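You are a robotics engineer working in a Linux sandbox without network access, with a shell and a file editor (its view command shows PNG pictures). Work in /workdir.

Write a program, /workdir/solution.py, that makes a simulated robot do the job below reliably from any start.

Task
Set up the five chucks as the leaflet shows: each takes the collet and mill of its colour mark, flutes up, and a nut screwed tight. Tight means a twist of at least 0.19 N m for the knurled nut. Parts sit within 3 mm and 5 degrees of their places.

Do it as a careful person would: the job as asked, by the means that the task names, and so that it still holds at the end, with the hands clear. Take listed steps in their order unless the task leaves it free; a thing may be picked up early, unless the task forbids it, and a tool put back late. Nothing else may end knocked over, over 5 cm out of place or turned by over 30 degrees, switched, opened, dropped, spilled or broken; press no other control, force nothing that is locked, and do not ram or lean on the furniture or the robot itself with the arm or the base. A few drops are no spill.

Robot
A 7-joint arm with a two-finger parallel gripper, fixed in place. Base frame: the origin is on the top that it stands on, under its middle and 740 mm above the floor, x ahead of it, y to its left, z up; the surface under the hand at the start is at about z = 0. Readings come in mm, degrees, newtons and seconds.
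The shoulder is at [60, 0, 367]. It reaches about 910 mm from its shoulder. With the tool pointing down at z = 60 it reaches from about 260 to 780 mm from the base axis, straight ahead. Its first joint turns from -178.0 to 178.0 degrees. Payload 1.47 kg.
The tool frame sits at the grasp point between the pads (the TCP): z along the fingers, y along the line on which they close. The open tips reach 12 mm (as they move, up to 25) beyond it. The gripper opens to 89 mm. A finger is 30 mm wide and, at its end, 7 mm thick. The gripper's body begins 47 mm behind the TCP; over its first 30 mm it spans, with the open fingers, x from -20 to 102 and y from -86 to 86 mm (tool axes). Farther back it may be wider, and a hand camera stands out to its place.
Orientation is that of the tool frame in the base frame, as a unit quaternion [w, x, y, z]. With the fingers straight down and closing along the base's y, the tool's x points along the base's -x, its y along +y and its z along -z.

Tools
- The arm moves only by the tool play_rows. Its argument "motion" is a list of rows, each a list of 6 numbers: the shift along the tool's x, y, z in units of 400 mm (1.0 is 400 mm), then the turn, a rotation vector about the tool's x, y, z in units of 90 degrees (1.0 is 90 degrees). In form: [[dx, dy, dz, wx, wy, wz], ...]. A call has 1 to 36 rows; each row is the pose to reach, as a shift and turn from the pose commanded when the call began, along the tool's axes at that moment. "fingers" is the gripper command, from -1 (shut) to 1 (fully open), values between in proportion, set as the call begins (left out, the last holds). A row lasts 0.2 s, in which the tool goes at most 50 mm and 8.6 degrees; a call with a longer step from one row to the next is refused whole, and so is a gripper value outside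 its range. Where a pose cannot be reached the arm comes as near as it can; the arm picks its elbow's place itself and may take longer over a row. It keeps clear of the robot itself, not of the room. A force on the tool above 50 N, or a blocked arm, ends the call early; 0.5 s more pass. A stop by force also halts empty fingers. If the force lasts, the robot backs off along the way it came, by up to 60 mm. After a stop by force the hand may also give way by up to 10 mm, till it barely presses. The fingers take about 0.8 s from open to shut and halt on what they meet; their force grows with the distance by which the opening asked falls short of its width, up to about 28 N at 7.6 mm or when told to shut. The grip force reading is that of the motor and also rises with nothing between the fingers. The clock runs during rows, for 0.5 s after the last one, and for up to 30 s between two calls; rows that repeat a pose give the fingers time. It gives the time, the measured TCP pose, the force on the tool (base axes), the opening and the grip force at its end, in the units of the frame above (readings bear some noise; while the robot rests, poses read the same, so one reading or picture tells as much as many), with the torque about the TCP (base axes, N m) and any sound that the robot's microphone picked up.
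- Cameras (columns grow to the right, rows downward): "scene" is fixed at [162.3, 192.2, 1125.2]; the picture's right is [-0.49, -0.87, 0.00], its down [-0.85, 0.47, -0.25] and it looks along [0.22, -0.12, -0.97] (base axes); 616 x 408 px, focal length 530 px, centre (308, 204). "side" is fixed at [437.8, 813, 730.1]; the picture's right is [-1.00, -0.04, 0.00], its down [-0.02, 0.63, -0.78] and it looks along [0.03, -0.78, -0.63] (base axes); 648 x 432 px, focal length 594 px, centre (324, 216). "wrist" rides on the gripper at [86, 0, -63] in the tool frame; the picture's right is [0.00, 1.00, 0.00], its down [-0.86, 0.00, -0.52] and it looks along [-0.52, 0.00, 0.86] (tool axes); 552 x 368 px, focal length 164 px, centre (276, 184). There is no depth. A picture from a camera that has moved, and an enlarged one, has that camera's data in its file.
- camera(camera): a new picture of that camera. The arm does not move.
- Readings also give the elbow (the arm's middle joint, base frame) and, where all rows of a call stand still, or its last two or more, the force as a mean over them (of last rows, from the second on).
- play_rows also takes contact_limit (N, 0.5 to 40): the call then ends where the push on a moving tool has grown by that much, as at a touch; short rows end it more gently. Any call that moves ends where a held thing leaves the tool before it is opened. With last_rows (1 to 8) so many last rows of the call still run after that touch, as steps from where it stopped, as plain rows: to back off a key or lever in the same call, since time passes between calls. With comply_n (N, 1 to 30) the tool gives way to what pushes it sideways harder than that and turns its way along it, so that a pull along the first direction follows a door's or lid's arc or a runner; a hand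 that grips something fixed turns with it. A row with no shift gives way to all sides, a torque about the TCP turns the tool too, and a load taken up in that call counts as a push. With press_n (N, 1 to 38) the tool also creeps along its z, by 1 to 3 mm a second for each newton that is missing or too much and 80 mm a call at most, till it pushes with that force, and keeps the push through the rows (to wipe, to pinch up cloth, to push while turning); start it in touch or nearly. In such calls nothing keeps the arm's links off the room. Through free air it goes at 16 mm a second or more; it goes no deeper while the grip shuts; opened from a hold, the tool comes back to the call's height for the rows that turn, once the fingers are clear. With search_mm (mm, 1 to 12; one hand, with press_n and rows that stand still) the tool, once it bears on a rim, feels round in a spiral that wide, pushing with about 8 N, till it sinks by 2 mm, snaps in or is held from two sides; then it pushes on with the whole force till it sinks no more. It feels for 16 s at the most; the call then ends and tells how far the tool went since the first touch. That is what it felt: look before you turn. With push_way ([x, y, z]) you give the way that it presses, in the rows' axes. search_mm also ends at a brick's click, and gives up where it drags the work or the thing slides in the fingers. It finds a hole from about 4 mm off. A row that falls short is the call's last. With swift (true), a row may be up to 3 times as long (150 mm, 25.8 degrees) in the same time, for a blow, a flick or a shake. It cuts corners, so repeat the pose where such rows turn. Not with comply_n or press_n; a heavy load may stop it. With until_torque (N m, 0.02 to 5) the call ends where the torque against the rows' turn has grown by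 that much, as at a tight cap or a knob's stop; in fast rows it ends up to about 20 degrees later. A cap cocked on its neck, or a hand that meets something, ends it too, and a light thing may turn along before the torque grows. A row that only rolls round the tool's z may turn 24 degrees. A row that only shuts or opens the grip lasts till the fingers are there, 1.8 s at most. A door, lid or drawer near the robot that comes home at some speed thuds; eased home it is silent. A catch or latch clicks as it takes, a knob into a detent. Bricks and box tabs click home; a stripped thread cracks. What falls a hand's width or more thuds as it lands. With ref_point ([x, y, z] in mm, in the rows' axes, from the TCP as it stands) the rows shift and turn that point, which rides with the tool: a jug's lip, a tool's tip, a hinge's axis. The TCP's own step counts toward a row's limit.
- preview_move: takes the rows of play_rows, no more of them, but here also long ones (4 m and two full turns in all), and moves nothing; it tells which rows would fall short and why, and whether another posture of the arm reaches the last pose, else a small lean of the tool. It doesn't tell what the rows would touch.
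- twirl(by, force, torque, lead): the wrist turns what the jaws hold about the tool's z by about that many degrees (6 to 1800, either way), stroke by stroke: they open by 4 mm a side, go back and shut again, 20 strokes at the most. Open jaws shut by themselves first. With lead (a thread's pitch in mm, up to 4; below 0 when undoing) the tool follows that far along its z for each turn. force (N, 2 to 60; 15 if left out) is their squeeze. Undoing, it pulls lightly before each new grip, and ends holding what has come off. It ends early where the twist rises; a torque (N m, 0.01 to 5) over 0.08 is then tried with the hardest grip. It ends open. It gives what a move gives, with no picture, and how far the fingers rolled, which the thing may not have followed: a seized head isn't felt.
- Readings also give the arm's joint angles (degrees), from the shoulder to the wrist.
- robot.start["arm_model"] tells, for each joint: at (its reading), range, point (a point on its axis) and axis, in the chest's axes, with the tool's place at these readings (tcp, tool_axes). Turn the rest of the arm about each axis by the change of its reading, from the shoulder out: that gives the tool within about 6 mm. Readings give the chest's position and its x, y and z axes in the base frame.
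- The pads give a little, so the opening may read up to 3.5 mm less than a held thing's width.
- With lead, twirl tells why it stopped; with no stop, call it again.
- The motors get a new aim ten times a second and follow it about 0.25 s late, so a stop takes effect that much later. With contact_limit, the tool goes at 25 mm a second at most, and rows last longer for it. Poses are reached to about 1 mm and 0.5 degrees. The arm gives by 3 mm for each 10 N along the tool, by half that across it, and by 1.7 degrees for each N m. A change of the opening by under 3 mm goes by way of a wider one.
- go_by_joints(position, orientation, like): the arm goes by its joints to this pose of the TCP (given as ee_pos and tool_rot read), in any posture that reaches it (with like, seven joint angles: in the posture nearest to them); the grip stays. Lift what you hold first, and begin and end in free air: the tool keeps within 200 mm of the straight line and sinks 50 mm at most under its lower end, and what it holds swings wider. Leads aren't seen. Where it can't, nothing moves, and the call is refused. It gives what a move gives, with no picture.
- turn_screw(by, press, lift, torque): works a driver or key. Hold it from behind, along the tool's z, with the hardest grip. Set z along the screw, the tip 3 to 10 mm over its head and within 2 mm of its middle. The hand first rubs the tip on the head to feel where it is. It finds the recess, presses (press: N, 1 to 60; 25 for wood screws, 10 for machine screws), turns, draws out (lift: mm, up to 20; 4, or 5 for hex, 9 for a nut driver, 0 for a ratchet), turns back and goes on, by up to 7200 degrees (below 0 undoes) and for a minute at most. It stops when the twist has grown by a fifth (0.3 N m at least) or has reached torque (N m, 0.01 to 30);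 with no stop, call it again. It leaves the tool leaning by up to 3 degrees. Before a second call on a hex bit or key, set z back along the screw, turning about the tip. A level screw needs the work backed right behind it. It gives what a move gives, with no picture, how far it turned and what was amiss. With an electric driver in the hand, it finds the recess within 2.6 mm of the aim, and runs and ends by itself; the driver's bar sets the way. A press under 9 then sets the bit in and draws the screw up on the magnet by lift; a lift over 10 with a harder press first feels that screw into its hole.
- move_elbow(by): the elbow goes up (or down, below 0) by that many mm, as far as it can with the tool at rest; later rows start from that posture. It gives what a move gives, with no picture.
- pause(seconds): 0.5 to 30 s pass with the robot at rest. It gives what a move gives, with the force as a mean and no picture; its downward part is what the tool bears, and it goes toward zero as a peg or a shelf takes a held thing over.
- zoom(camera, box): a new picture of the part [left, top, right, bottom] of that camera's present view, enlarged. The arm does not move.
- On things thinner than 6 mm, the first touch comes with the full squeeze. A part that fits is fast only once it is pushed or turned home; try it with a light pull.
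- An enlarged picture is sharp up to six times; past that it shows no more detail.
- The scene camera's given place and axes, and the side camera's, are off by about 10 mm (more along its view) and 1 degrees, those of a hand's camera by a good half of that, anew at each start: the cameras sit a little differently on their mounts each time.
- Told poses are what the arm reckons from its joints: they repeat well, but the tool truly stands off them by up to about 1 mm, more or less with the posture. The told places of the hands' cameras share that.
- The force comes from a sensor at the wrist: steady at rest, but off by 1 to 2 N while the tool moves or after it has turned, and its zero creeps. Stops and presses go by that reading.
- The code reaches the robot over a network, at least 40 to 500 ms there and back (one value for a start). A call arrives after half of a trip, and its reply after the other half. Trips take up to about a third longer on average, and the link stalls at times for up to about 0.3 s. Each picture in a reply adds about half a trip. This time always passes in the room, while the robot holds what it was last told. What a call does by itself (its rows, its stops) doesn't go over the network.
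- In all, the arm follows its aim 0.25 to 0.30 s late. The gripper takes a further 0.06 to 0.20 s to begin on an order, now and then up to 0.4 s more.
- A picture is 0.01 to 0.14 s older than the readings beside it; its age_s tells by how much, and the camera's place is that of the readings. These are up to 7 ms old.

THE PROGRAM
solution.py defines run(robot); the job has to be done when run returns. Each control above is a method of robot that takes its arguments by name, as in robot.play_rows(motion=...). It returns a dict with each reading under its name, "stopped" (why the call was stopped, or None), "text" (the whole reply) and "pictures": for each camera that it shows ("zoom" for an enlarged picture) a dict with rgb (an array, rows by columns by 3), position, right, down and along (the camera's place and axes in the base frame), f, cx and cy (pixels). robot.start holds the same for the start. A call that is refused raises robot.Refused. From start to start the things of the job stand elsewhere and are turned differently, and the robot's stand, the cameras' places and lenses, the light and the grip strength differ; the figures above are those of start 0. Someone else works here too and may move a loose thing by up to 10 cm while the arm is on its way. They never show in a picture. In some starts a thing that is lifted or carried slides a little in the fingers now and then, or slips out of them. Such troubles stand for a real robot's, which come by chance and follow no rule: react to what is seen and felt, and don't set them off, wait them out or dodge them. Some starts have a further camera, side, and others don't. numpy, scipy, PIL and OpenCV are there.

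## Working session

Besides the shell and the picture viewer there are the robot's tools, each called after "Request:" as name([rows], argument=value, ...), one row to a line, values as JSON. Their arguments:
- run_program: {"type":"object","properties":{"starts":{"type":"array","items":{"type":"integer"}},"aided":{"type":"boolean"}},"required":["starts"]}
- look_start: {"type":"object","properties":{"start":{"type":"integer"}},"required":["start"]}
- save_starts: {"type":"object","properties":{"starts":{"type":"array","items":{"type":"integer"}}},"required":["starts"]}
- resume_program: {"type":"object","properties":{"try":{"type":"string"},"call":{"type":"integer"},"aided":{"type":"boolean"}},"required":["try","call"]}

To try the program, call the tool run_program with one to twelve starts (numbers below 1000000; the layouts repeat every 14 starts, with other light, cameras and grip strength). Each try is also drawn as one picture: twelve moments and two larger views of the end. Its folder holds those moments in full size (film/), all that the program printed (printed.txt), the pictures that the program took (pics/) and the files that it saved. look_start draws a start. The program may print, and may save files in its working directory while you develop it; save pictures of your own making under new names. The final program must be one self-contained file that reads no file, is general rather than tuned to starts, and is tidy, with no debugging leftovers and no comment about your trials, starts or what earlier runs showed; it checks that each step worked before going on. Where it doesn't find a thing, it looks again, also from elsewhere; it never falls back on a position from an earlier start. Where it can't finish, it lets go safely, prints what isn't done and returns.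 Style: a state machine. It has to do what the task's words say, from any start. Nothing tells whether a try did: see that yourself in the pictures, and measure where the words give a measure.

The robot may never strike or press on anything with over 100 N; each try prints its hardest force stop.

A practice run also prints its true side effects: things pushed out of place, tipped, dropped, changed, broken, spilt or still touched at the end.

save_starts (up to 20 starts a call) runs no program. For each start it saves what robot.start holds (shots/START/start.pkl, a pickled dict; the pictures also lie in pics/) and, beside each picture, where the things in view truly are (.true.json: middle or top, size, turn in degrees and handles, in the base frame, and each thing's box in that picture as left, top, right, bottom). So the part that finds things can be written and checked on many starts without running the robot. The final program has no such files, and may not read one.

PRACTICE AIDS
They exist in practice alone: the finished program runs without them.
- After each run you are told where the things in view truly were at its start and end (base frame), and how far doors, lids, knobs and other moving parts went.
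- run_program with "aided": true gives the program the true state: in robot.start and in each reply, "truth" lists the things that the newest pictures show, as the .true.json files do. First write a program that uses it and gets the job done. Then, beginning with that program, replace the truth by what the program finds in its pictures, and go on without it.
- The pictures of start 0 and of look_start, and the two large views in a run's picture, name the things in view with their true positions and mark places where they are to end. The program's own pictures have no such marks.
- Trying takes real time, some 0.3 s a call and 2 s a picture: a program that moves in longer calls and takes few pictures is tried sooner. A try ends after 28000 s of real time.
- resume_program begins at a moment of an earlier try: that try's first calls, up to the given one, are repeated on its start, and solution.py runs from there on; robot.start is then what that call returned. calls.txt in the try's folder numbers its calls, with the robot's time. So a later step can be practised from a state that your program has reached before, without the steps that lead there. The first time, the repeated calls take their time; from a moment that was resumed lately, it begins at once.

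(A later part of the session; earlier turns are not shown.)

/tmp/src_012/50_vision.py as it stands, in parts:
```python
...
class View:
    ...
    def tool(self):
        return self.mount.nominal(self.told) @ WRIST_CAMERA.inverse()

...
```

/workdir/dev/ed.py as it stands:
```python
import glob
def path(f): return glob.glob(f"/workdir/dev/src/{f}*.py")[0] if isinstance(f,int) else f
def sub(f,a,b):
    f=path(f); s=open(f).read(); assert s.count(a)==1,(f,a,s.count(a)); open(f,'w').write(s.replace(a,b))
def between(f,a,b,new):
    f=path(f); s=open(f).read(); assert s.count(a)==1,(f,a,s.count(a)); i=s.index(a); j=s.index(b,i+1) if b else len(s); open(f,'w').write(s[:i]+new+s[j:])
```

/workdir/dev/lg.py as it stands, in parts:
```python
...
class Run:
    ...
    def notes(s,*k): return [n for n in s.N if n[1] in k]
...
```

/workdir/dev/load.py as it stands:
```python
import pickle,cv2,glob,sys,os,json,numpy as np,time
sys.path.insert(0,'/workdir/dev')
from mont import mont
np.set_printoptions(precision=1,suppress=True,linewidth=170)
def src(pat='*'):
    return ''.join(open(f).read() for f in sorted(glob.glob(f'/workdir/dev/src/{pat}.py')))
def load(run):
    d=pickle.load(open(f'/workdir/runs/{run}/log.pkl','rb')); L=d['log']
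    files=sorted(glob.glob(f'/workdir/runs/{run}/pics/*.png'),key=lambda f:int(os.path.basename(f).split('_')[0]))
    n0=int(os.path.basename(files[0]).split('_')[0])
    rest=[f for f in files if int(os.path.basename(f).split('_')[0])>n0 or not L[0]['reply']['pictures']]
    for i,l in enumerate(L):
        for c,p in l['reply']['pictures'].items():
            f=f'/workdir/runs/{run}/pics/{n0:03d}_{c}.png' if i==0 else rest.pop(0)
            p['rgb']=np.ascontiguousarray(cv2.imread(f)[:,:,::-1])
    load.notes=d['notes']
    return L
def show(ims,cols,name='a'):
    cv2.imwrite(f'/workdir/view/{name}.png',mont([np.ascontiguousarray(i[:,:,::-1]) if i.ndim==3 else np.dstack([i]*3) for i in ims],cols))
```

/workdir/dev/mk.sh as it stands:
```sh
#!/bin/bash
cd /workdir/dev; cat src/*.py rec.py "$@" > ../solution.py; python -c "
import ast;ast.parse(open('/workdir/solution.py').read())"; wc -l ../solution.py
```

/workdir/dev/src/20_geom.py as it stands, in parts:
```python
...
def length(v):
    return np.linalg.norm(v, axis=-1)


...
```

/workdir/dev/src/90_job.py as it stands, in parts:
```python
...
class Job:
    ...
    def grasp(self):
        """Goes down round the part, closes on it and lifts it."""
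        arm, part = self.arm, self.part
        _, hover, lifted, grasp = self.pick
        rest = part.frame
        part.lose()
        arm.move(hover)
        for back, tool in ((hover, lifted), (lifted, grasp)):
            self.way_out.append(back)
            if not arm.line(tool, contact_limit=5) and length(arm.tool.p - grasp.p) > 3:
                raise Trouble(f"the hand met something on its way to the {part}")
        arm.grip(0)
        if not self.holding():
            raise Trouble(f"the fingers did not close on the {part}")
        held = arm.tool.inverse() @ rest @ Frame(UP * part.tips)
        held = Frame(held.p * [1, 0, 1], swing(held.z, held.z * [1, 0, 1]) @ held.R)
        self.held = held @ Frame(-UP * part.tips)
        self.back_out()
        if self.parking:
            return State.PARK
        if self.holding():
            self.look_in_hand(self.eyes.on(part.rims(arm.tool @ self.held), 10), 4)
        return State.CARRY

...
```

Request:
resume_program(try="018_start147", call=384, aided=true)

```text
start 147: the program ran to its end; ended at 941 s after 130 calls; force stops 0; side effects: none; picture: runs/019_start147/film.png
truly, at the start (base frame, mm): chuck setting block middle [400.0, 53.0, 46.0], turned -135.0 degrees; red-topped collet middle [434.0, 334.0, 20.0], turned 102.0 degrees; red-banded mill middle [624.0, 337.0, 47.0], turned -135.0 degrees; yellow-topped collet middle [390.0, 213.0, 20.0], turned -68.0 degrees; yellow-banded mill middle [783.0, 179.0, 41.0], turned -135.0 degrees; green-topped collet middle [467.0, -48.0, 20.0], turned 124.0 degrees; green-banded mill middle [704.0, 258.0, 51.0], turned -135.0 degrees; blue-topped collet middle [597.0, 78.0, 20.0], turned -142.0 degrees; blue-banded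 mill middle [664.0, 298.0, 43.0], turned -135.0 degrees; white-topped collet middle [827.0, 268.0, 20.0], turned -25.0 degrees; white-banded mill middle [743.0, 218.0, 48.0], turned -135.0 degrees; knurled nut middle [174.0, -113.0, 19.0], turned -135.0 degrees; knurled nut middle [407.0, -321.0, 11.0], turned -128.0 degrees; knurled nut middle [275.0, 100.0, 11.0], turned 76.0 degrees; knurled nut middle [44.0, -297.0, 11.0], turned -121.0 degrees; knurled nut middle [279.0, -305.0, 18.0], turned -131.0 degrees
truly, at the end (base frame, mm): chuck setting block middle [400.0, 53.0, 46.0], turned -135.0 degrees; red-topped collet middle [516.0, 169.0, 82.0], turned 78.0 degrees; red-banded mill middle [516.0, 169.0, 104.0], turned 138.0 degrees; yellow-topped collet middle [458.0, 112.0, 82.0], turned -103.0 degrees; yellow-banded mill middle [783.0, 179.0, 41.0], turned -133.0 degrees; green-topped collet middle [400.0, 53.0, 82.0], turned 99.0 degrees; green-banded mill middle [706.0, 259.0, 51.0], turned -136.0 degrees; blue-topped collet middle [342.0, -5.0, 82.0], turned -121.0 degrees; blue-banded mill middle [667.0, 299.0, 43.0], turned -136.0 degrees; white-topped collet middle [283.0, -63.0, 82.0], turned 142.0 degrees; white-banded mill middle [745.0, 219.0, 48.0], turned -136.0 degrees; knurled nut middle [174.0, -113.0, 19.0], turned -135.0 degrees; knurled nut middle [407.0, -321.0, 11.0], turned -128.0 degrees; knurled nut middle [275.0, 100.0, 11.0], turned 76.0 degrees; knurled nut middle [44.0, -297.0, 11.0], turned -121.0 degrees; knurled nut middle [279.0, -305.0, 18.0], turned -131.0 degrees
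shove: the hand cannot get round the mill of the red chuck
insert: the mill of the red chuck does not go home
not done: the mill of the yellow chuck
not done: the mill of the green chuck
not done: the mill of the blue chuck
not done: the mill of the white chuck
not done: the nut of the red chuck
not done: the nut of the yellow chuck
not done: the nut of the green chuck
not done: the nut of the blue chuck
not done: the nut of the white chuck
calls 131 wall 332 cpu 78 MB 270
```

```bash
cd /workdir/dev && python - <<'E' | sed 's/\.0\b//g; s/play_rows//; s/contact_limit/cl/; s/np.float64//g' | cut -c1-190
from lg import *
R=Run('019_147')
i0=[n for n in R.notes('state') if n[2]=='SHOVE'][0][0]
for i in range(i0,len(R.L)):
    for n in R.notes('state','trouble','foot','option'):
        if n[0]==i: print('  #',n[1:3] if n[1]=='state' else n[1:])
    l=R.L[i]
    if l['name']=='play_rows' and (length(np.array(l['reply']['force']))>2 or l['reply']['stopped']):
        print(i,l['reply']['ee_pos'],l['reply']['force'],(l['reply']['stopped'] or '')[:40],[(t['centre'],t['tilt']) for t in l['reply']['truth'] if t['name'].startswith('red-b')])
E
```

```text
  # ['state', 'CHOOSE']
  # ['state', 'APPROACH']
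  # ['state', 'NUDGE']
  # ['state', 'SHOVE']
  # ['trouble', 'SHOVE', 'the hand cannot get round the mill of the red chuck']
  # ['state', 'RECOVER']
88 [503.6, 273.1, 32.6] [-2.5, -0.9, 3.2]  [([463, 303, 6], 90)]
  # ['state', 'RECHECK']
  # ['state', 'CHOOSE']
  # ['state', 'APPROACH']
  # ['option', (-60.00004738600106), 0, 0, False, (6.397488441858751)]
  # ['state', 'GRASP']
  # ['state', 'CARRY']
  # ['state', 'INSERT']
111 [523.3, 189.5, 162.7] [0, -0.3, -0.1] stopped in row 2: the force on the tool  [([514, 167, 143], 2)]
  # ['foot', (101.8912486135259), (69.5015257645335)]
112 [526.5, 193.6, 160.4] [-0.9, 0.9, 3.5]  [([516, 171, 143], 7)]
113 [527, 193.5, 159.5] [0, 0.4, 0.5] stopped in row 1: the force on the tool  [([516, 170, 143], 8)]
  # ['foot', (98.9088208887257), (69.5015257645335)]
  # ['trouble', 'INSERT', 'the mill of the red chuck does not go home']
  # ['state', 'RECOVER']
  # ['state', 'CARRY']
  # ['state', 'INSERT']
120 [522.8, 189.6, 160.3] [-0.1, -0.3, 0.6] stopped in row 2: the force on the tool  [([513, 166, 144], 8)]
  # ['foot', (99.6460478792167), (69.50152576453337)]
121 [526.5, 192.6, 123.5] [-0.5, -0.2, 0.5] stopped in row 10: it sank and bears aga [([517, 171, 108], 3)]
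  # ['foot', (69.19532099998952), (69.50152576453337)]
  # ['state', 'VERIFY']
  # ['state', 'CHOOSE']
  # ['state', 'RETIRE']
```

```bash
cd /workdir/dev && cat > /tmp/e.py <<'E'
from ed import *
sub(90,"length(arm.tool.p - grasp.p) > 3:","length(arm.tool.p - grasp.p) > 5.5:")
E
PYTHONPATH=. python /tmp/e.py; ./mk.sh hook.py
```

```text
2424 ../solution.py
```

Request:
run_program(starts=[154,156,157,162,164,166], aided=true)

```text
start 154: the program ran to its end; ended at 2443 s after 1246 calls; force stops 0; side effects: none; picture: runs/020_start154/film.png
truly, at the start (base frame, mm): chuck setting block middle [373.0, 6.0, 46.0], turned -133.0 degrees; red-topped collet middle [571.0, 28.0, 20.0], turned 145.0 degrees; red-banded mill middle [589.0, 302.0, 47.0], turned -135.0 degrees; yellow-topped collet middle [457.0, 303.0, 20.0], turned 76.0 degrees; yellow-banded mill middle [747.0, 144.0, 41.0], turned -135.0 degrees; green-topped collet middle [794.0, 211.0, 20.0], turned -36.0 degrees; green-banded mill middle [668.0, 223.0, 51.0], turned -135.0 degrees; blue-topped collet middle [790.0, -38.0, 20.0], turned -59.0 degrees; blue-banded mill middle [629.0, 262.0, 43.0], turned -135.0 degrees; white-topped collet middle [612.0, 166.0, 25.0], turned -135.0 degrees; white-banded mill middle [708.0, 183.0, 48.0], turned -135.0 degrees; knurled nut middle [168.0, 32.0, 11.0], turned -116.0 degrees; knurled nut middle [109.0, -218.0, 19.0], turned -135.0 degrees; knurled nut middle [195.0, -190.0, 19.0], turned -135.0 degrees; knurled nut middle [110.0, -354.0, 11.0], turned 79.0 degrees; knurled nut middle [377.0, -386.0, 11.0], turned -98.0 degrees
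truly, at the end (base frame, mm): chuck setting block middle [373.0, 6.0, 46.0], turned -133.0 degrees; red-topped collet middle [486.0, 125.0, 82.0], turned -164.0 degrees; red-banded mill middle [486.0, 125.0, 104.0], turned 150.0 degrees; yellow-topped collet middle [430.0, 65.0, 82.0], turned -95.0 degrees; yellow-banded mill middle [430.0, 66.0, 98.0], turned -143.0 degrees; green-topped collet middle [374.0, 6.0, 82.0], turned 5.0 degrees; green-banded mill middle [374.0, 6.0, 108.0], turned -135.0 degrees; blue-topped collet middle [317.0, -54.0, 82.0], turned -157.0 degrees; blue-banded mill middle [317.0, -54.0, 100.0], turned 57.0 degrees; white-topped collet middle [262.0, -114.0, 82.0], turned -63.0 degrees; white-banded mill middle [183.0, -43.0, 7.0], turned 50.0 degrees; knurled nut middle [373.0, 6.0, 92.0], turned -32.0 degrees; knurled nut middle [429.0, 66.0, 92.0], turned 77.0 degrees; knurled nut middle [194.0, -190.0, 19.0], turned -135.0 degrees; knurled nut middle [313.0, -394.0, 27.0], turned 33.0 degrees; knurled nut middle [485.0, 126.0, 91.0], turned 125.0 degrees
carry: the collet of the yellow chuck has left the fingers (on purpose)
carry: the collet of the red chuck has left the fingers (on purpose)
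approach: the collet of the red chuck is not where it was
carry: the collet of the white chuck has left the fingers (on purpose)
carry: the mill of the red chuck has left the fingers (on purpose)
carry: the mill of the blue chuck has left the fingers (on purpose)
carry: the mill of the green chuck has left the fingers (on purpose)
carry: the mill of the white chuck has left the fingers (on purpose)
shove: the hand cannot get round the mill of the white chuck
shove: the hand cannot get round the mill of the white chuck
shove: the hand cannot get round the mill of the white chuck
shove: the hand cannot get round the mill of the white chuck
shove: the hand cannot get round the mill of the white chuck
shove: the hand cannot get round the mill of the white chuck
shove: the hand cannot get round the mill of the white chuck
shove: the hand cannot get round the mill of the white chuck
carry: the nut of the red chuck has left the fingers (on purpose)
carry: the nut of the blue chuck has left the fingers (on purpose)
carry: a move by the joints ended early (the held thing left the tool; the commanded pose is now the measured one)
park: the nut of the green chuck has left the fingers (on purpose)
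approach: the nut of the blue chuck rests otherwise than was thought
park: the nut of the blue chuck had to be set down again
approach: the nut of the blue chuck is not where it was
park: the nut of the blue chuck had to be set down again
not done: the mill of the white chuck
not done: the nut of the blue chuck
not done: the nut of the white chuck
calls 1247 wall 3040 cpu 694 MB 341

start 156: the program ran to its end; ended at 1175 s after 739 calls; force stops 0; side effects: none; picture: runs/020_start156/film.png
truly, at the start (base frame, mm): chuck setting block middle [370.0, -245.0, 46.0], turned -180.0 degrees; red-topped collet middle [501.0, -361.0, 20.0], turned 147.0 degrees; red-banded mill middle [717.0, -217.0, 47.0], turned -173.0 degrees; yellow-topped collet middle [430.0, -351.0, 20.0], turned -168.0 degrees; yellow-banded mill middle [746.0, -439.0, 41.0], turned -173.0 degrees; green-topped collet middle [507.0, -78.0, 20.0], turned -119.0 degrees; green-banded mill middle [731.0, -328.0, 51.0], turned -173.0 degrees; blue-topped collet middle [514.0, -138.0, 20.0], turned -168.0 degrees; blue-banded mill middle [724.0, -272.0, 43.0], turned -173.0 degrees; white-topped collet middle [731.0, -81.0, 20.0], turned -127.0 degrees; white-banded mill middle [738.0, -383.0, 48.0], turned -173.0 degrees; knurled nut middle [266.0, -112.0, 11.0], turned 71.0 degrees; knurled nut middle [10.0, -247.0, 19.0], turned -180.0 degrees; knurled nut middle [109.0, -247.0, 19.0], turned 167.0 degrees; knurled nut middle [-102.0, -290.0, 11.0], turned -79.0 degrees; knurled nut middle [87.0, -429.0, 15.0], turned -157.0 degrees
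truly, at the end (base frame, mm): chuck setting block middle [370.0, -245.0, 46.0], turned 180.0 degrees; red-topped collet middle [534.0, -246.0, 82.0], turned 154.0 degrees; red-banded mill middle [534.0, -246.0, 104.0], turned 143.0 degrees; yellow-topped collet middle [452.0, -245.0, 82.0], turned 75.0 degrees; yellow-banded mill middle [452.0, -245.0, 98.0], turned 180.0 degrees; green-topped collet middle [370.0, -245.0, 82.0], turned -110.0 degrees; green-banded mill middle [370.0, -246.0, 108.0], turned 173.0 degrees; blue-topped collet middle [288.0, -245.0, 82.0], turned -136.0 degrees; blue-banded mill middle [288.0, -245.0, 100.0], turned -143.0 degrees; white-topped collet middle [206.0, -245.0, 82.0], turned 162.0 degrees; white-banded mill middle [207.0, -245.0, 105.0], turned -112.0 degrees; knurled nut middle [534.0, -245.0, 92.0], turned 126.0 degrees; knurled nut middle [288.0, -245.0, 92.0], turned 123.0 degrees; knurled nut middle [206.0, -245.0, 91.0], turned -87.0 degrees; knurled nut middle [452.0, -245.0, 92.0], turned 100.0 degrees; knurled nut middle [370.0, -245.0, 92.0], turned 87.0 degrees
carry: the collet of the blue chuck has left the fingers (on purpose)
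carry: the collet of the yellow chuck has left the fingers (on purpose)
carry: the mill of the red chuck has left the fingers (on purpose)
approach: the nut of the green chuck rests otherwise than was thought
park: the nut of the green chuck has left the fingers (on purpose)
carry: the nut of the blue chuck has left the fingers (on purpose)
calls 740 wall 1626 cpu 193 MB 333

start 157: the program ran to its end; ended at 1482 s after 736 calls; force stops 0; side effects: none; picture: runs/020_start157/film.png
truly, at the start (base frame, mm): chuck setting block middle [298.0, 133.0, 46.0], turned -51.0 degrees; red-topped collet middle [777.0, 188.0, 20.0], turned -73.0 degrees; red-banded mill middle [571.0, 304.0, 47.0], turned -132.0 degrees; yellow-topped collet middle [365.0, 297.0, 20.0], turned -103.0 degrees; yellow-banded mill middle [738.0, 154.0, 41.0], turned -132.0 degrees; green-topped collet middle [500.0, 124.0, 20.0], turned -10.0 degrees; green-banded mill middle [654.0, 229.0, 51.0], turned -132.0 degrees; blue-topped collet middle [817.0, -52.0, 20.0], turned -102.0 degrees; blue-banded mill middle [613.0, 267.0, 43.0], turned -132.0 degrees; white-topped collet middle [803.0, 34.0, 20.0], turned -107.0 degrees; white-banded mill middle [696.0, 192.0, 48.0], turned -132.0 degrees; knurled nut middle [176.0, -18.0, 11.0], turned -103.0 degrees; knurled nut middle [189.0, -350.0, 19.0], turned -77.0 degrees; knurled nut middle [200.0, -205.0, 19.0], turned -137.0 degrees; knurled nut middle [265.0, -84.0, 11.0], turned -11.0 degrees; knurled nut middle [313.0, -190.0, 11.0], turned -65.0 degrees
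truly, at the end (base frame, mm): chuck setting block middle [298.0, 133.0, 46.0], turned -51.0 degrees; red-topped collet middle [196.0, 261.0, 82.0], turned -147.0 degrees; red-banded mill middle [196.0, 261.0, 104.0], turned -79.0 degrees; yellow-topped collet middle [247.0, 197.0, 82.0], turned -104.0 degrees; yellow-banded mill middle [247.0, 197.0, 98.0], turned -62.0 degrees; green-topped collet middle [298.0, 133.0, 82.0], turned 22.0 degrees; green-banded mill middle [298.0, 133.0, 108.0], turned -120.0 degrees; blue-topped collet middle [350.0, 68.0, 82.0], turned 149.0 degrees; blue-banded mill middle [350.0, 68.0, 100.0], turned -31.0 degrees; white-topped collet middle [401.0, 5.0, 82.0], turned -79.0 degrees; white-banded mill middle [401.0, 5.0, 105.0], turned -117.0 degrees; knurled nut middle [196.0, 261.0, 92.0], turned 172.0 degrees; knurled nut middle [400.0, 4.0, 91.0], turned 141.0 degrees; knurled nut middle [298.0, 133.0, 91.0], turned 134.0 degrees; knurled nut middle [247.0, 197.0, 92.0], turned -94.0 degrees; knurled nut middle [349.0, 69.0, 92.0], turned 88.0 degrees
carry: the mill of the blue chuck has left the fingers (on purpose)
carry: the mill of the green chuck has left the fingers (on purpose)
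carry: the mill of the yellow chuck has left the fingers (on purpose)
carry: the nut of the blue chuck has left the fingers (on purpose)
carry: the nut of the green chuck has left the fingers (on purpose)
calls 737 wall 1951 cpu 208 MB 301

start 162: the program ran to its end; ended at 1556 s after 834 calls; force stops 0; side effects: none; picture: runs/020_start162/film.png
truly, at the start (base frame, mm): chuck setting block middle [243.0, -340.0, 46.0], turned -85.0 degrees; red-topped collet middle [357.0, -354.0, 20.0], turned -9.0 degrees; red-banded mill middle [193.0, 16.0, 47.0], turned -86.0 degrees; yellow-topped collet middle [112.0, -296.0, 20.0], turned -140.0 degrees; yellow-banded mill middle [417.0, 32.0, 41.0], turned -86.0 degrees; green-topped collet middle [532.0, -70.0, 20.0], turned -21.0 degrees; green-banded mill middle [305.0, 24.0, 51.0], turned -86.0 degrees; blue-topped collet middle [108.0, -148.0, 20.0], turned 32.0 degrees; blue-banded mill middle [249.0, 20.0, 43.0], turned -86.0 degrees; white-topped collet middle [482.0, 115.0, 20.0], turned -32.0 degrees; white-banded mill middle [361.0, 28.0, 48.0], turned -86.0 degrees; knurled nut middle [190.0, -614.0, 19.0], turned -92.0 degrees; knurled nut middle [410.0, -615.0, 16.0], turned 89.0 degrees; knurled nut middle [275.0, -616.0, 19.0], turned -92.0 degrees; knurled nut middle [224.0, -746.0, 16.0], turned 130.0 degrees; knurled nut middle [400.0, -727.0, 16.0], turned 87.0 degrees
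truly, at the end (base frame, mm): chuck setting block middle [243.0, -340.0, 46.0], turned -85.0 degrees; red-topped collet middle [230.0, -177.0, 82.0], turned -40.0 degrees; red-banded mill middle [230.0, -177.0, 104.0], turned -153.0 degrees; yellow-topped collet middle [236.0, -258.0, 82.0], turned -127.0 degrees; yellow-banded mill middle [236.0, -258.0, 98.0], turned 142.0 degrees; green-topped collet middle [243.0, -340.0, 82.0], turned -112.0 degrees; green-banded mill middle [243.0, -340.0, 108.0], turned -144.0 degrees; blue-topped collet middle [250.0, -422.0, 82.0], turned 49.0 degrees; blue-banded mill middle [375.0, -143.0, 5.0], turned -155.0 degrees; white-topped collet middle [256.0, -504.0, 82.0], turned -128.0 degrees; white-banded mill middle [256.0, -504.0, 105.0], turned -168.0 degrees; knurled nut middle [236.0, -258.0, 91.0], turned 65.0 degrees; knurled nut middle [243.0, -340.0, 91.0], turned -153.0 degrees; knurled nut middle [275.0, -616.0, 19.0], turned -92.0 degrees; knurled nut middle [256.0, -503.0, 92.0], turned -85.0 degrees; knurled nut middle [229.0, -176.0, 92.0], turned -109.0 degrees
carry: the collet of the yellow chuck has left the fingers (on purpose)
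carry: the mill of the yellow chuck has left the fingers (on purpose)
carry: the mill of the green chuck has left the fingers (on purpose)
carry: a move by the joints ended early (the held thing left the tool; the commanded pose is now the measured one)
approach: the mill of the blue chuck is not where it was
approach: the mill of the blue chuck is not where it was
approach: the mill of the blue chuck is not where it was
approach: the mill of the blue chuck is not where it was
approach: the mill of the blue chuck is not where it was
approach: the mill of the blue chuck is not where it was
approach: the mill of the blue chuck is not where it was
approach: the mill of the blue chuck is not where it was
carry: the nut of the yellow chuck has left the fingers (on purpose)
approach: the nut of the green chuck rests otherwise than was thought
park: the nut of the green chuck has left the fingers (on purpose)
approach: the nut of the white chuck rests otherwise than was thought
park: the nut of the white chuck has left the fingers (on purpose)
approach: the nut of the red chuck rests otherwise than was thought
park: a move by the joints ended early (the held thing left the tool; the commanded pose is now the measured one)
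not done: the mill of the blue chuck
not done: the nut of the blue chuck
calls 835 wall 1956 cpu 317 MB 344

start 164: the program ran to its end; ended at 1083 s after 615 calls; force stops 0; side effects: none; picture: runs/020_start164/film.png
truly, at the start (base frame, mm): chuck setting block middle [344.0, 36.0, 46.0], turned -122.0 degrees; red-topped collet middle [770.0, 8.0, 20.0], turned -67.0 degrees; red-banded mill middle [589.0, 302.0, 47.0], turned -135.0 degrees; yellow-topped collet middle [532.0, 245.0, 25.0], turned -135.0 degrees; yellow-banded mill middle [747.0, 144.0, 41.0], turned -135.0 degrees; green-topped collet middle [572.0, 206.0, 25.0], turned -135.0 degrees; green-banded mill middle [668.0, 223.0, 51.0], turned -135.0 degrees; blue-topped collet middle [790.0, 234.0, 20.0], turned 143.0 degrees; blue-banded mill middle [629.0, 262.0, 43.0], turned -135.0 degrees; white-topped collet middle [507.0, 314.0, 20.0], turned -11.0 degrees; white-banded mill middle [708.0, 183.0, 48.0], turned -135.0 degrees; knurled nut middle [110.0, -167.0, 19.0], turned -130.0 degrees; knurled nut middle [92.0, -255.0, 19.0], turned -130.0 degrees; knurled nut middle [198.0, -287.0, 19.0], turned 31.0 degrees; knurled nut middle [132.0, -408.0, 11.0], turned -17.0 degrees; knurled nut middle [302.0, -386.0, 11.0], turned 58.0 degrees
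truly, at the end (base frame, mm): chuck setting block middle [344.0, 36.0, 46.0], turned -122.0 degrees; red-topped collet middle [430.0, 176.0, 82.0], turned 31.0 degrees; red-banded mill middle [430.0, 176.0, 104.0], turned -128.0 degrees; yellow-topped collet middle [387.0, 105.0, 82.0], turned -98.0 degrees; yellow-banded mill middle [387.0, 105.0, 98.0], turned 68.0 degrees; green-topped collet middle [344.0, 36.0, 82.0], turned -158.0 degrees; green-banded mill middle [344.0, 36.0, 108.0], turned -151.0 degrees; blue-topped collet middle [301.0, -33.0, 82.0], turned -123.0 degrees; blue-banded mill middle [301.0, -33.0, 100.0], turned -120.0 degrees; white-topped collet middle [257.0, -103.0, 82.0], turned 94.0 degrees; white-banded mill middle [257.0, -103.0, 105.0], turned -105.0 degrees; knurled nut middle [257.0, -103.0, 92.0], turned 140.0 degrees; knurled nut middle [300.0, -34.0, 91.0], turned 78.0 degrees; knurled nut middle [344.0, 36.0, 91.0], turned -169.0 degrees; knurled nut middle [387.0, 106.0, 92.0], turned -122.0 degrees; knurled nut middle [430.0, 176.0, 92.0], turned -70.0 degrees
carry: the mill of the yellow chuck has left the fingers (on purpose)
park: the nut of the white chuck has left the fingers (on purpose)
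calls 616 wall 1585 cpu 185 MB 323

start 166: the program ran to its end; ended at 2145 s after 1143 calls; force stops 0; side effects: none; picture: runs/020_start166/film.png
truly, at the start (base frame, mm): chuck setting block middle [399.0, 71.0, 46.0], turned -137.0 degrees; red-topped collet middle [828.0, 16.0, 20.0], turned -176.0 degrees; red-banded mill middle [621.0, 351.0, 47.0], turned -133.0 degrees; yellow-topped collet middle [597.0, 119.0, 20.0], turned -18.0 degrees; yellow-banded mill middle [785.0, 199.0, 41.0], turned -133.0 degrees; green-topped collet middle [325.0, 156.0, 20.0], turned 10.0 degrees; green-banded mill middle [703.0, 275.0, 51.0], turned -133.0 degrees; blue-topped collet middle [785.0, 54.0, 20.0], turned -142.0 degrees; blue-banded mill middle [662.0, 313.0, 43.0], turned -133.0 degrees; white-topped collet middle [551.0, 389.0, 20.0], turned 63.0 degrees; white-banded mill middle [744.0, 237.0, 48.0], turned -133.0 degrees; knurled nut middle [218.0, 72.0, 11.0], turned 101.0 degrees; knurled nut middle [131.0, -213.0, 19.0], turned -122.0 degrees; knurled nut middle [355.0, -135.0, 11.0], turned 48.0 degrees; knurled nut middle [386.0, -348.0, 11.0], turned 122.0 degrees; knurled nut middle [258.0, -418.0, 11.0], turned -91.0 degrees
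truly, at the end (base frame, mm): chuck setting block middle [399.0, 71.0, 46.0], turned -137.0 degrees; red-topped collet middle [519.0, 182.0, 82.0], turned -112.0 degrees; red-banded mill middle [681.0, 388.0, 6.0], turned -162.0 degrees; yellow-topped collet middle [460.0, 126.0, 82.0], turned 19.0 degrees; yellow-banded mill middle [460.0, 126.0, 98.0], turned -155.0 degrees; green-topped collet middle [399.0, 70.0, 82.0], turned -9.0 degrees; green-banded mill middle [400.0, 70.0, 108.0], turned 79.0 degrees; blue-topped collet middle [339.0, 15.0, 82.0], turned 91.0 degrees; blue-banded mill middle [339.0, 15.0, 100.0], turned -147.0 degrees; white-topped collet middle [279.0, -41.0, 82.0], turned 159.0 degrees; white-banded mill middle [279.0, -41.0, 105.0], turned 126.0 degrees; knurled nut middle [460.0, 127.0, 92.0], turned -125.0 degrees; knurled nut middle [399.0, 71.0, 91.0], turned 88.0 degrees; knurled nut middle [279.0, -41.0, 91.0], turned 173.0 degrees; knurled nut middle [339.0, 15.0, 92.0], turned -36.0 degrees; knurled nut middle [258.0, -418.0, 11.0], turned -91.0 degrees
carry: the mill of the red chuck has left the fingers (on purpose)
grasp: the hand met something on its way to the mill of the red chuck
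carry: the mill of the green chuck has left the fingers (on purpose)
shove: the hand cannot get round the mill of the green chuck
carry: the mill of the white chuck has left the fingers (on purpose)
insert: the mill of the green chuck does not go home
approach: the mill of the green chuck is not where it was
not done: the mill of the red chuck
not done: the nut of the red chuck
calls 1144 wall 2840 cpu 631 MB 474
```

```bash
cd /workdir/dev; wc -l src/*; ls; cat mk.sh; cat lg.py | head -80
```

```text
    30 src/10_head.py
     5 src/11_dev.py
   127 src/20_geom.py
   170 src/30_arm_model.py
   199 src/40_motion.py
   306 src/50_vision.py
   251 src/60_bench.py
   427 src/70_parts.py
   293 src/80_plan.py
   556 src/90_job.py
  2364 total
all0.py
b1.py
ba.py
base.py
c1.py
c2.py
c3.py
c4.py
c5.py
caps.py
cb.py
col.py
cs.py
d1.py
d2.py
d3.py
d4.py
dd.py
dr.py
e1.py
e2.py
e3.py
e4.py
e5.py
e6.py
ed.py
ev.py
f1.py
g1.py
g10.py
g2.py
g3.py
g9.py
h1.py
h2.py
h3.py
h4.py
hook.py
hook2.py
k1.py
k2.py
k3.py
k4.py
k5.py
k6.py
kin.py
lg.py
load.py
m.py
m1.py
meas.py
mk.sh
ml.py
mont.py
n1.py
ok.py
p1.py
p2.py
p3.py
p4.py
p5.py
par.sh
probe.py
rec.py
recal.py
rt.py
s1.py
sh.py
src
t1.py
t2.py
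t3.py
t4.py
t5.py
trc.py
v1.py
w.py
w2.py
w3.py
w4.py
x0.py
x1.py
x2.py
x3.py
x4.py
x5.py
x6.py
x7.py
y1.py
y2.py
y3.py
#!/bin/bash
cd /workdir/dev; cat src/*.py rec.py "$@" > ../solution.py; python -c "
import ast;ast.parse(open('/workdir/solution.py').read())"; wc -l ../solution.py
from load import *
exec(src())
from types import SimpleNamespace as NS
def thaw(x):
    if isinstance(x,dict) and 'F' in x: return Frame(*x['F'])
    if isinstance(x,list): return [thaw(y) for y in x]
    return x
def toolof(r): return Frame(np.array(r['ee_pos']),Rotation.from_quat(np.roll(r['tool_rot'],-1)).as_matrix())
class Run:
    def __init__(s,name):
        s.name=name=name if '_start' in name else name.replace('_','_start')
        d=pickle.load(open(f'/workdir/runs/{name}/log.pkl','rb')); s.L=d['log']; s.N=thaw(d['notes']); s.m=Mount()
        files=sorted(glob.glob(f'/workdir/runs/{name}/pics/*.png'),key=lambda f:int(os.path.basename(f).split('_')[0]))
        n0=int(os.path.basename(files[0]).split('_')[0]); rest=[f for f in files if int(os.path.basename(f).split('_')[0])>n0 or not s.L[0]['reply']['pictures']]
        for i,l in enumerate(s.L):
            r=l['reply']
            if 'ee_pos' in r: tool,o,q=toolof(r),r['opening'],np.array(r['joint angles'])
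            l['tool'],l['opening'],l['q']=tool,o,q
            for c,p in r['pictures'].items():
                p['file']=f'/workdir/runs/{name}/pics/{n0:03d}_{c}.png' if i==0 else rest.pop(0)
                if c=='wrist' or l['kw'].get('camera')=='wrist': s.m.compare(Frame(np.array(p['position'])),tool); l['pic']=p
        for n in s.notes('mount'): s.m.error=np.r_[n[2],np.zeros(7)][:13]
        if os.path.exists(f'/tmp/cal_{name}.pkl'): s.m.error,s.block=thaw(list(pickle.load(open(f'/tmp/cal_{name}.pkl','rb'))))
        s.bias=np.mean(s.m.offsets,0); s.gain=1.
        W=[i for i,l in enumerate(s.L) if l['name']=='camera' and 'pic' in l][:7]
        if W: s.gain=np.median([s.view(i).gain*np.ones(3) for i in W],0)
    def notes(s,*k): return [n for n in s.N if n[1] in k]
    def view(s,i):
        while 'pic' not in s.L[i]: i-=1
        p=s.L[i]['pic']; l=s.L[i]; v=View(dict(p,rgb=np.ascontiguousarray(cv2.imread(p['file'])[:,:,::-1])),NS(tool=l['tool'],readings=l['q'],opening=l['opening']),s.gain); s.m.correct([v]); return v
    def brief(s,i):
        l=s.L[i]; r=l['reply']; kw={k:(np.round(v,1).tolist() if k in('like','position') else v) for k,v in l['kw'].items() if k not in('motion','orientation','camera','position')}
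        if 'motion' in l['kw']: kw['m']=(len(l['kw']['motion']),(np.array(l['kw']['motion'][-1])*[400,400,400,90,90,90]).round(1).tolist())
        x=[t[:90] for t in r.get('text','').split('\n') if any(w in t for w in('stop','reach','sound','went','hear'))]
        return ' '.join(map(str,[i,l['name'],kw,'->',r.get('refused','')]+([r['ee_pos'],'F',r['force'],'o',r['opening'],l['q'].round()] if 'ee_pos' in r else [])+x))
def draw(v,solids,im=None,col=(255,0,255)):
    im=v.rgb.clip(0,255).astype(np.uint8) if im is None else im
    for s in solids:
        if s.round:
            for z in (s.low[2],s.high[2]): cv2.polylines(im,[np.int32(np.clip(v.project(s.frame.points(circle(s.high[0],z))),-5e3,5e3)*16)],True,col,1,cv2.LINE_AA,4)
        else:
            P=grid(*zip(s.low,s.high)); u=np.int32(np.clip(v.project(s.frame.points(P)),-5e3,5e3)*16)
            for i in range(8):
                for j in range(i):
                    if (P[i]!=P[j]).sum()==1: cv2.line(im,tuple(u[i]),tuple(u[j]),col,1,cv2.LINE_AA,4)
    return im
if __name__=='__main__':
    R=Run(sys.argv[1])
    if len(sys.argv)>2:
        for i in range(int(sys.argv[2]),int(sys.argv[3])):
            for n in R.notes('state','trouble'):
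                if n[0]==i: print('  #',n[1:])
            print(R.brief(i))
    else:
        for n in R.notes('trouble'): print(n)
```

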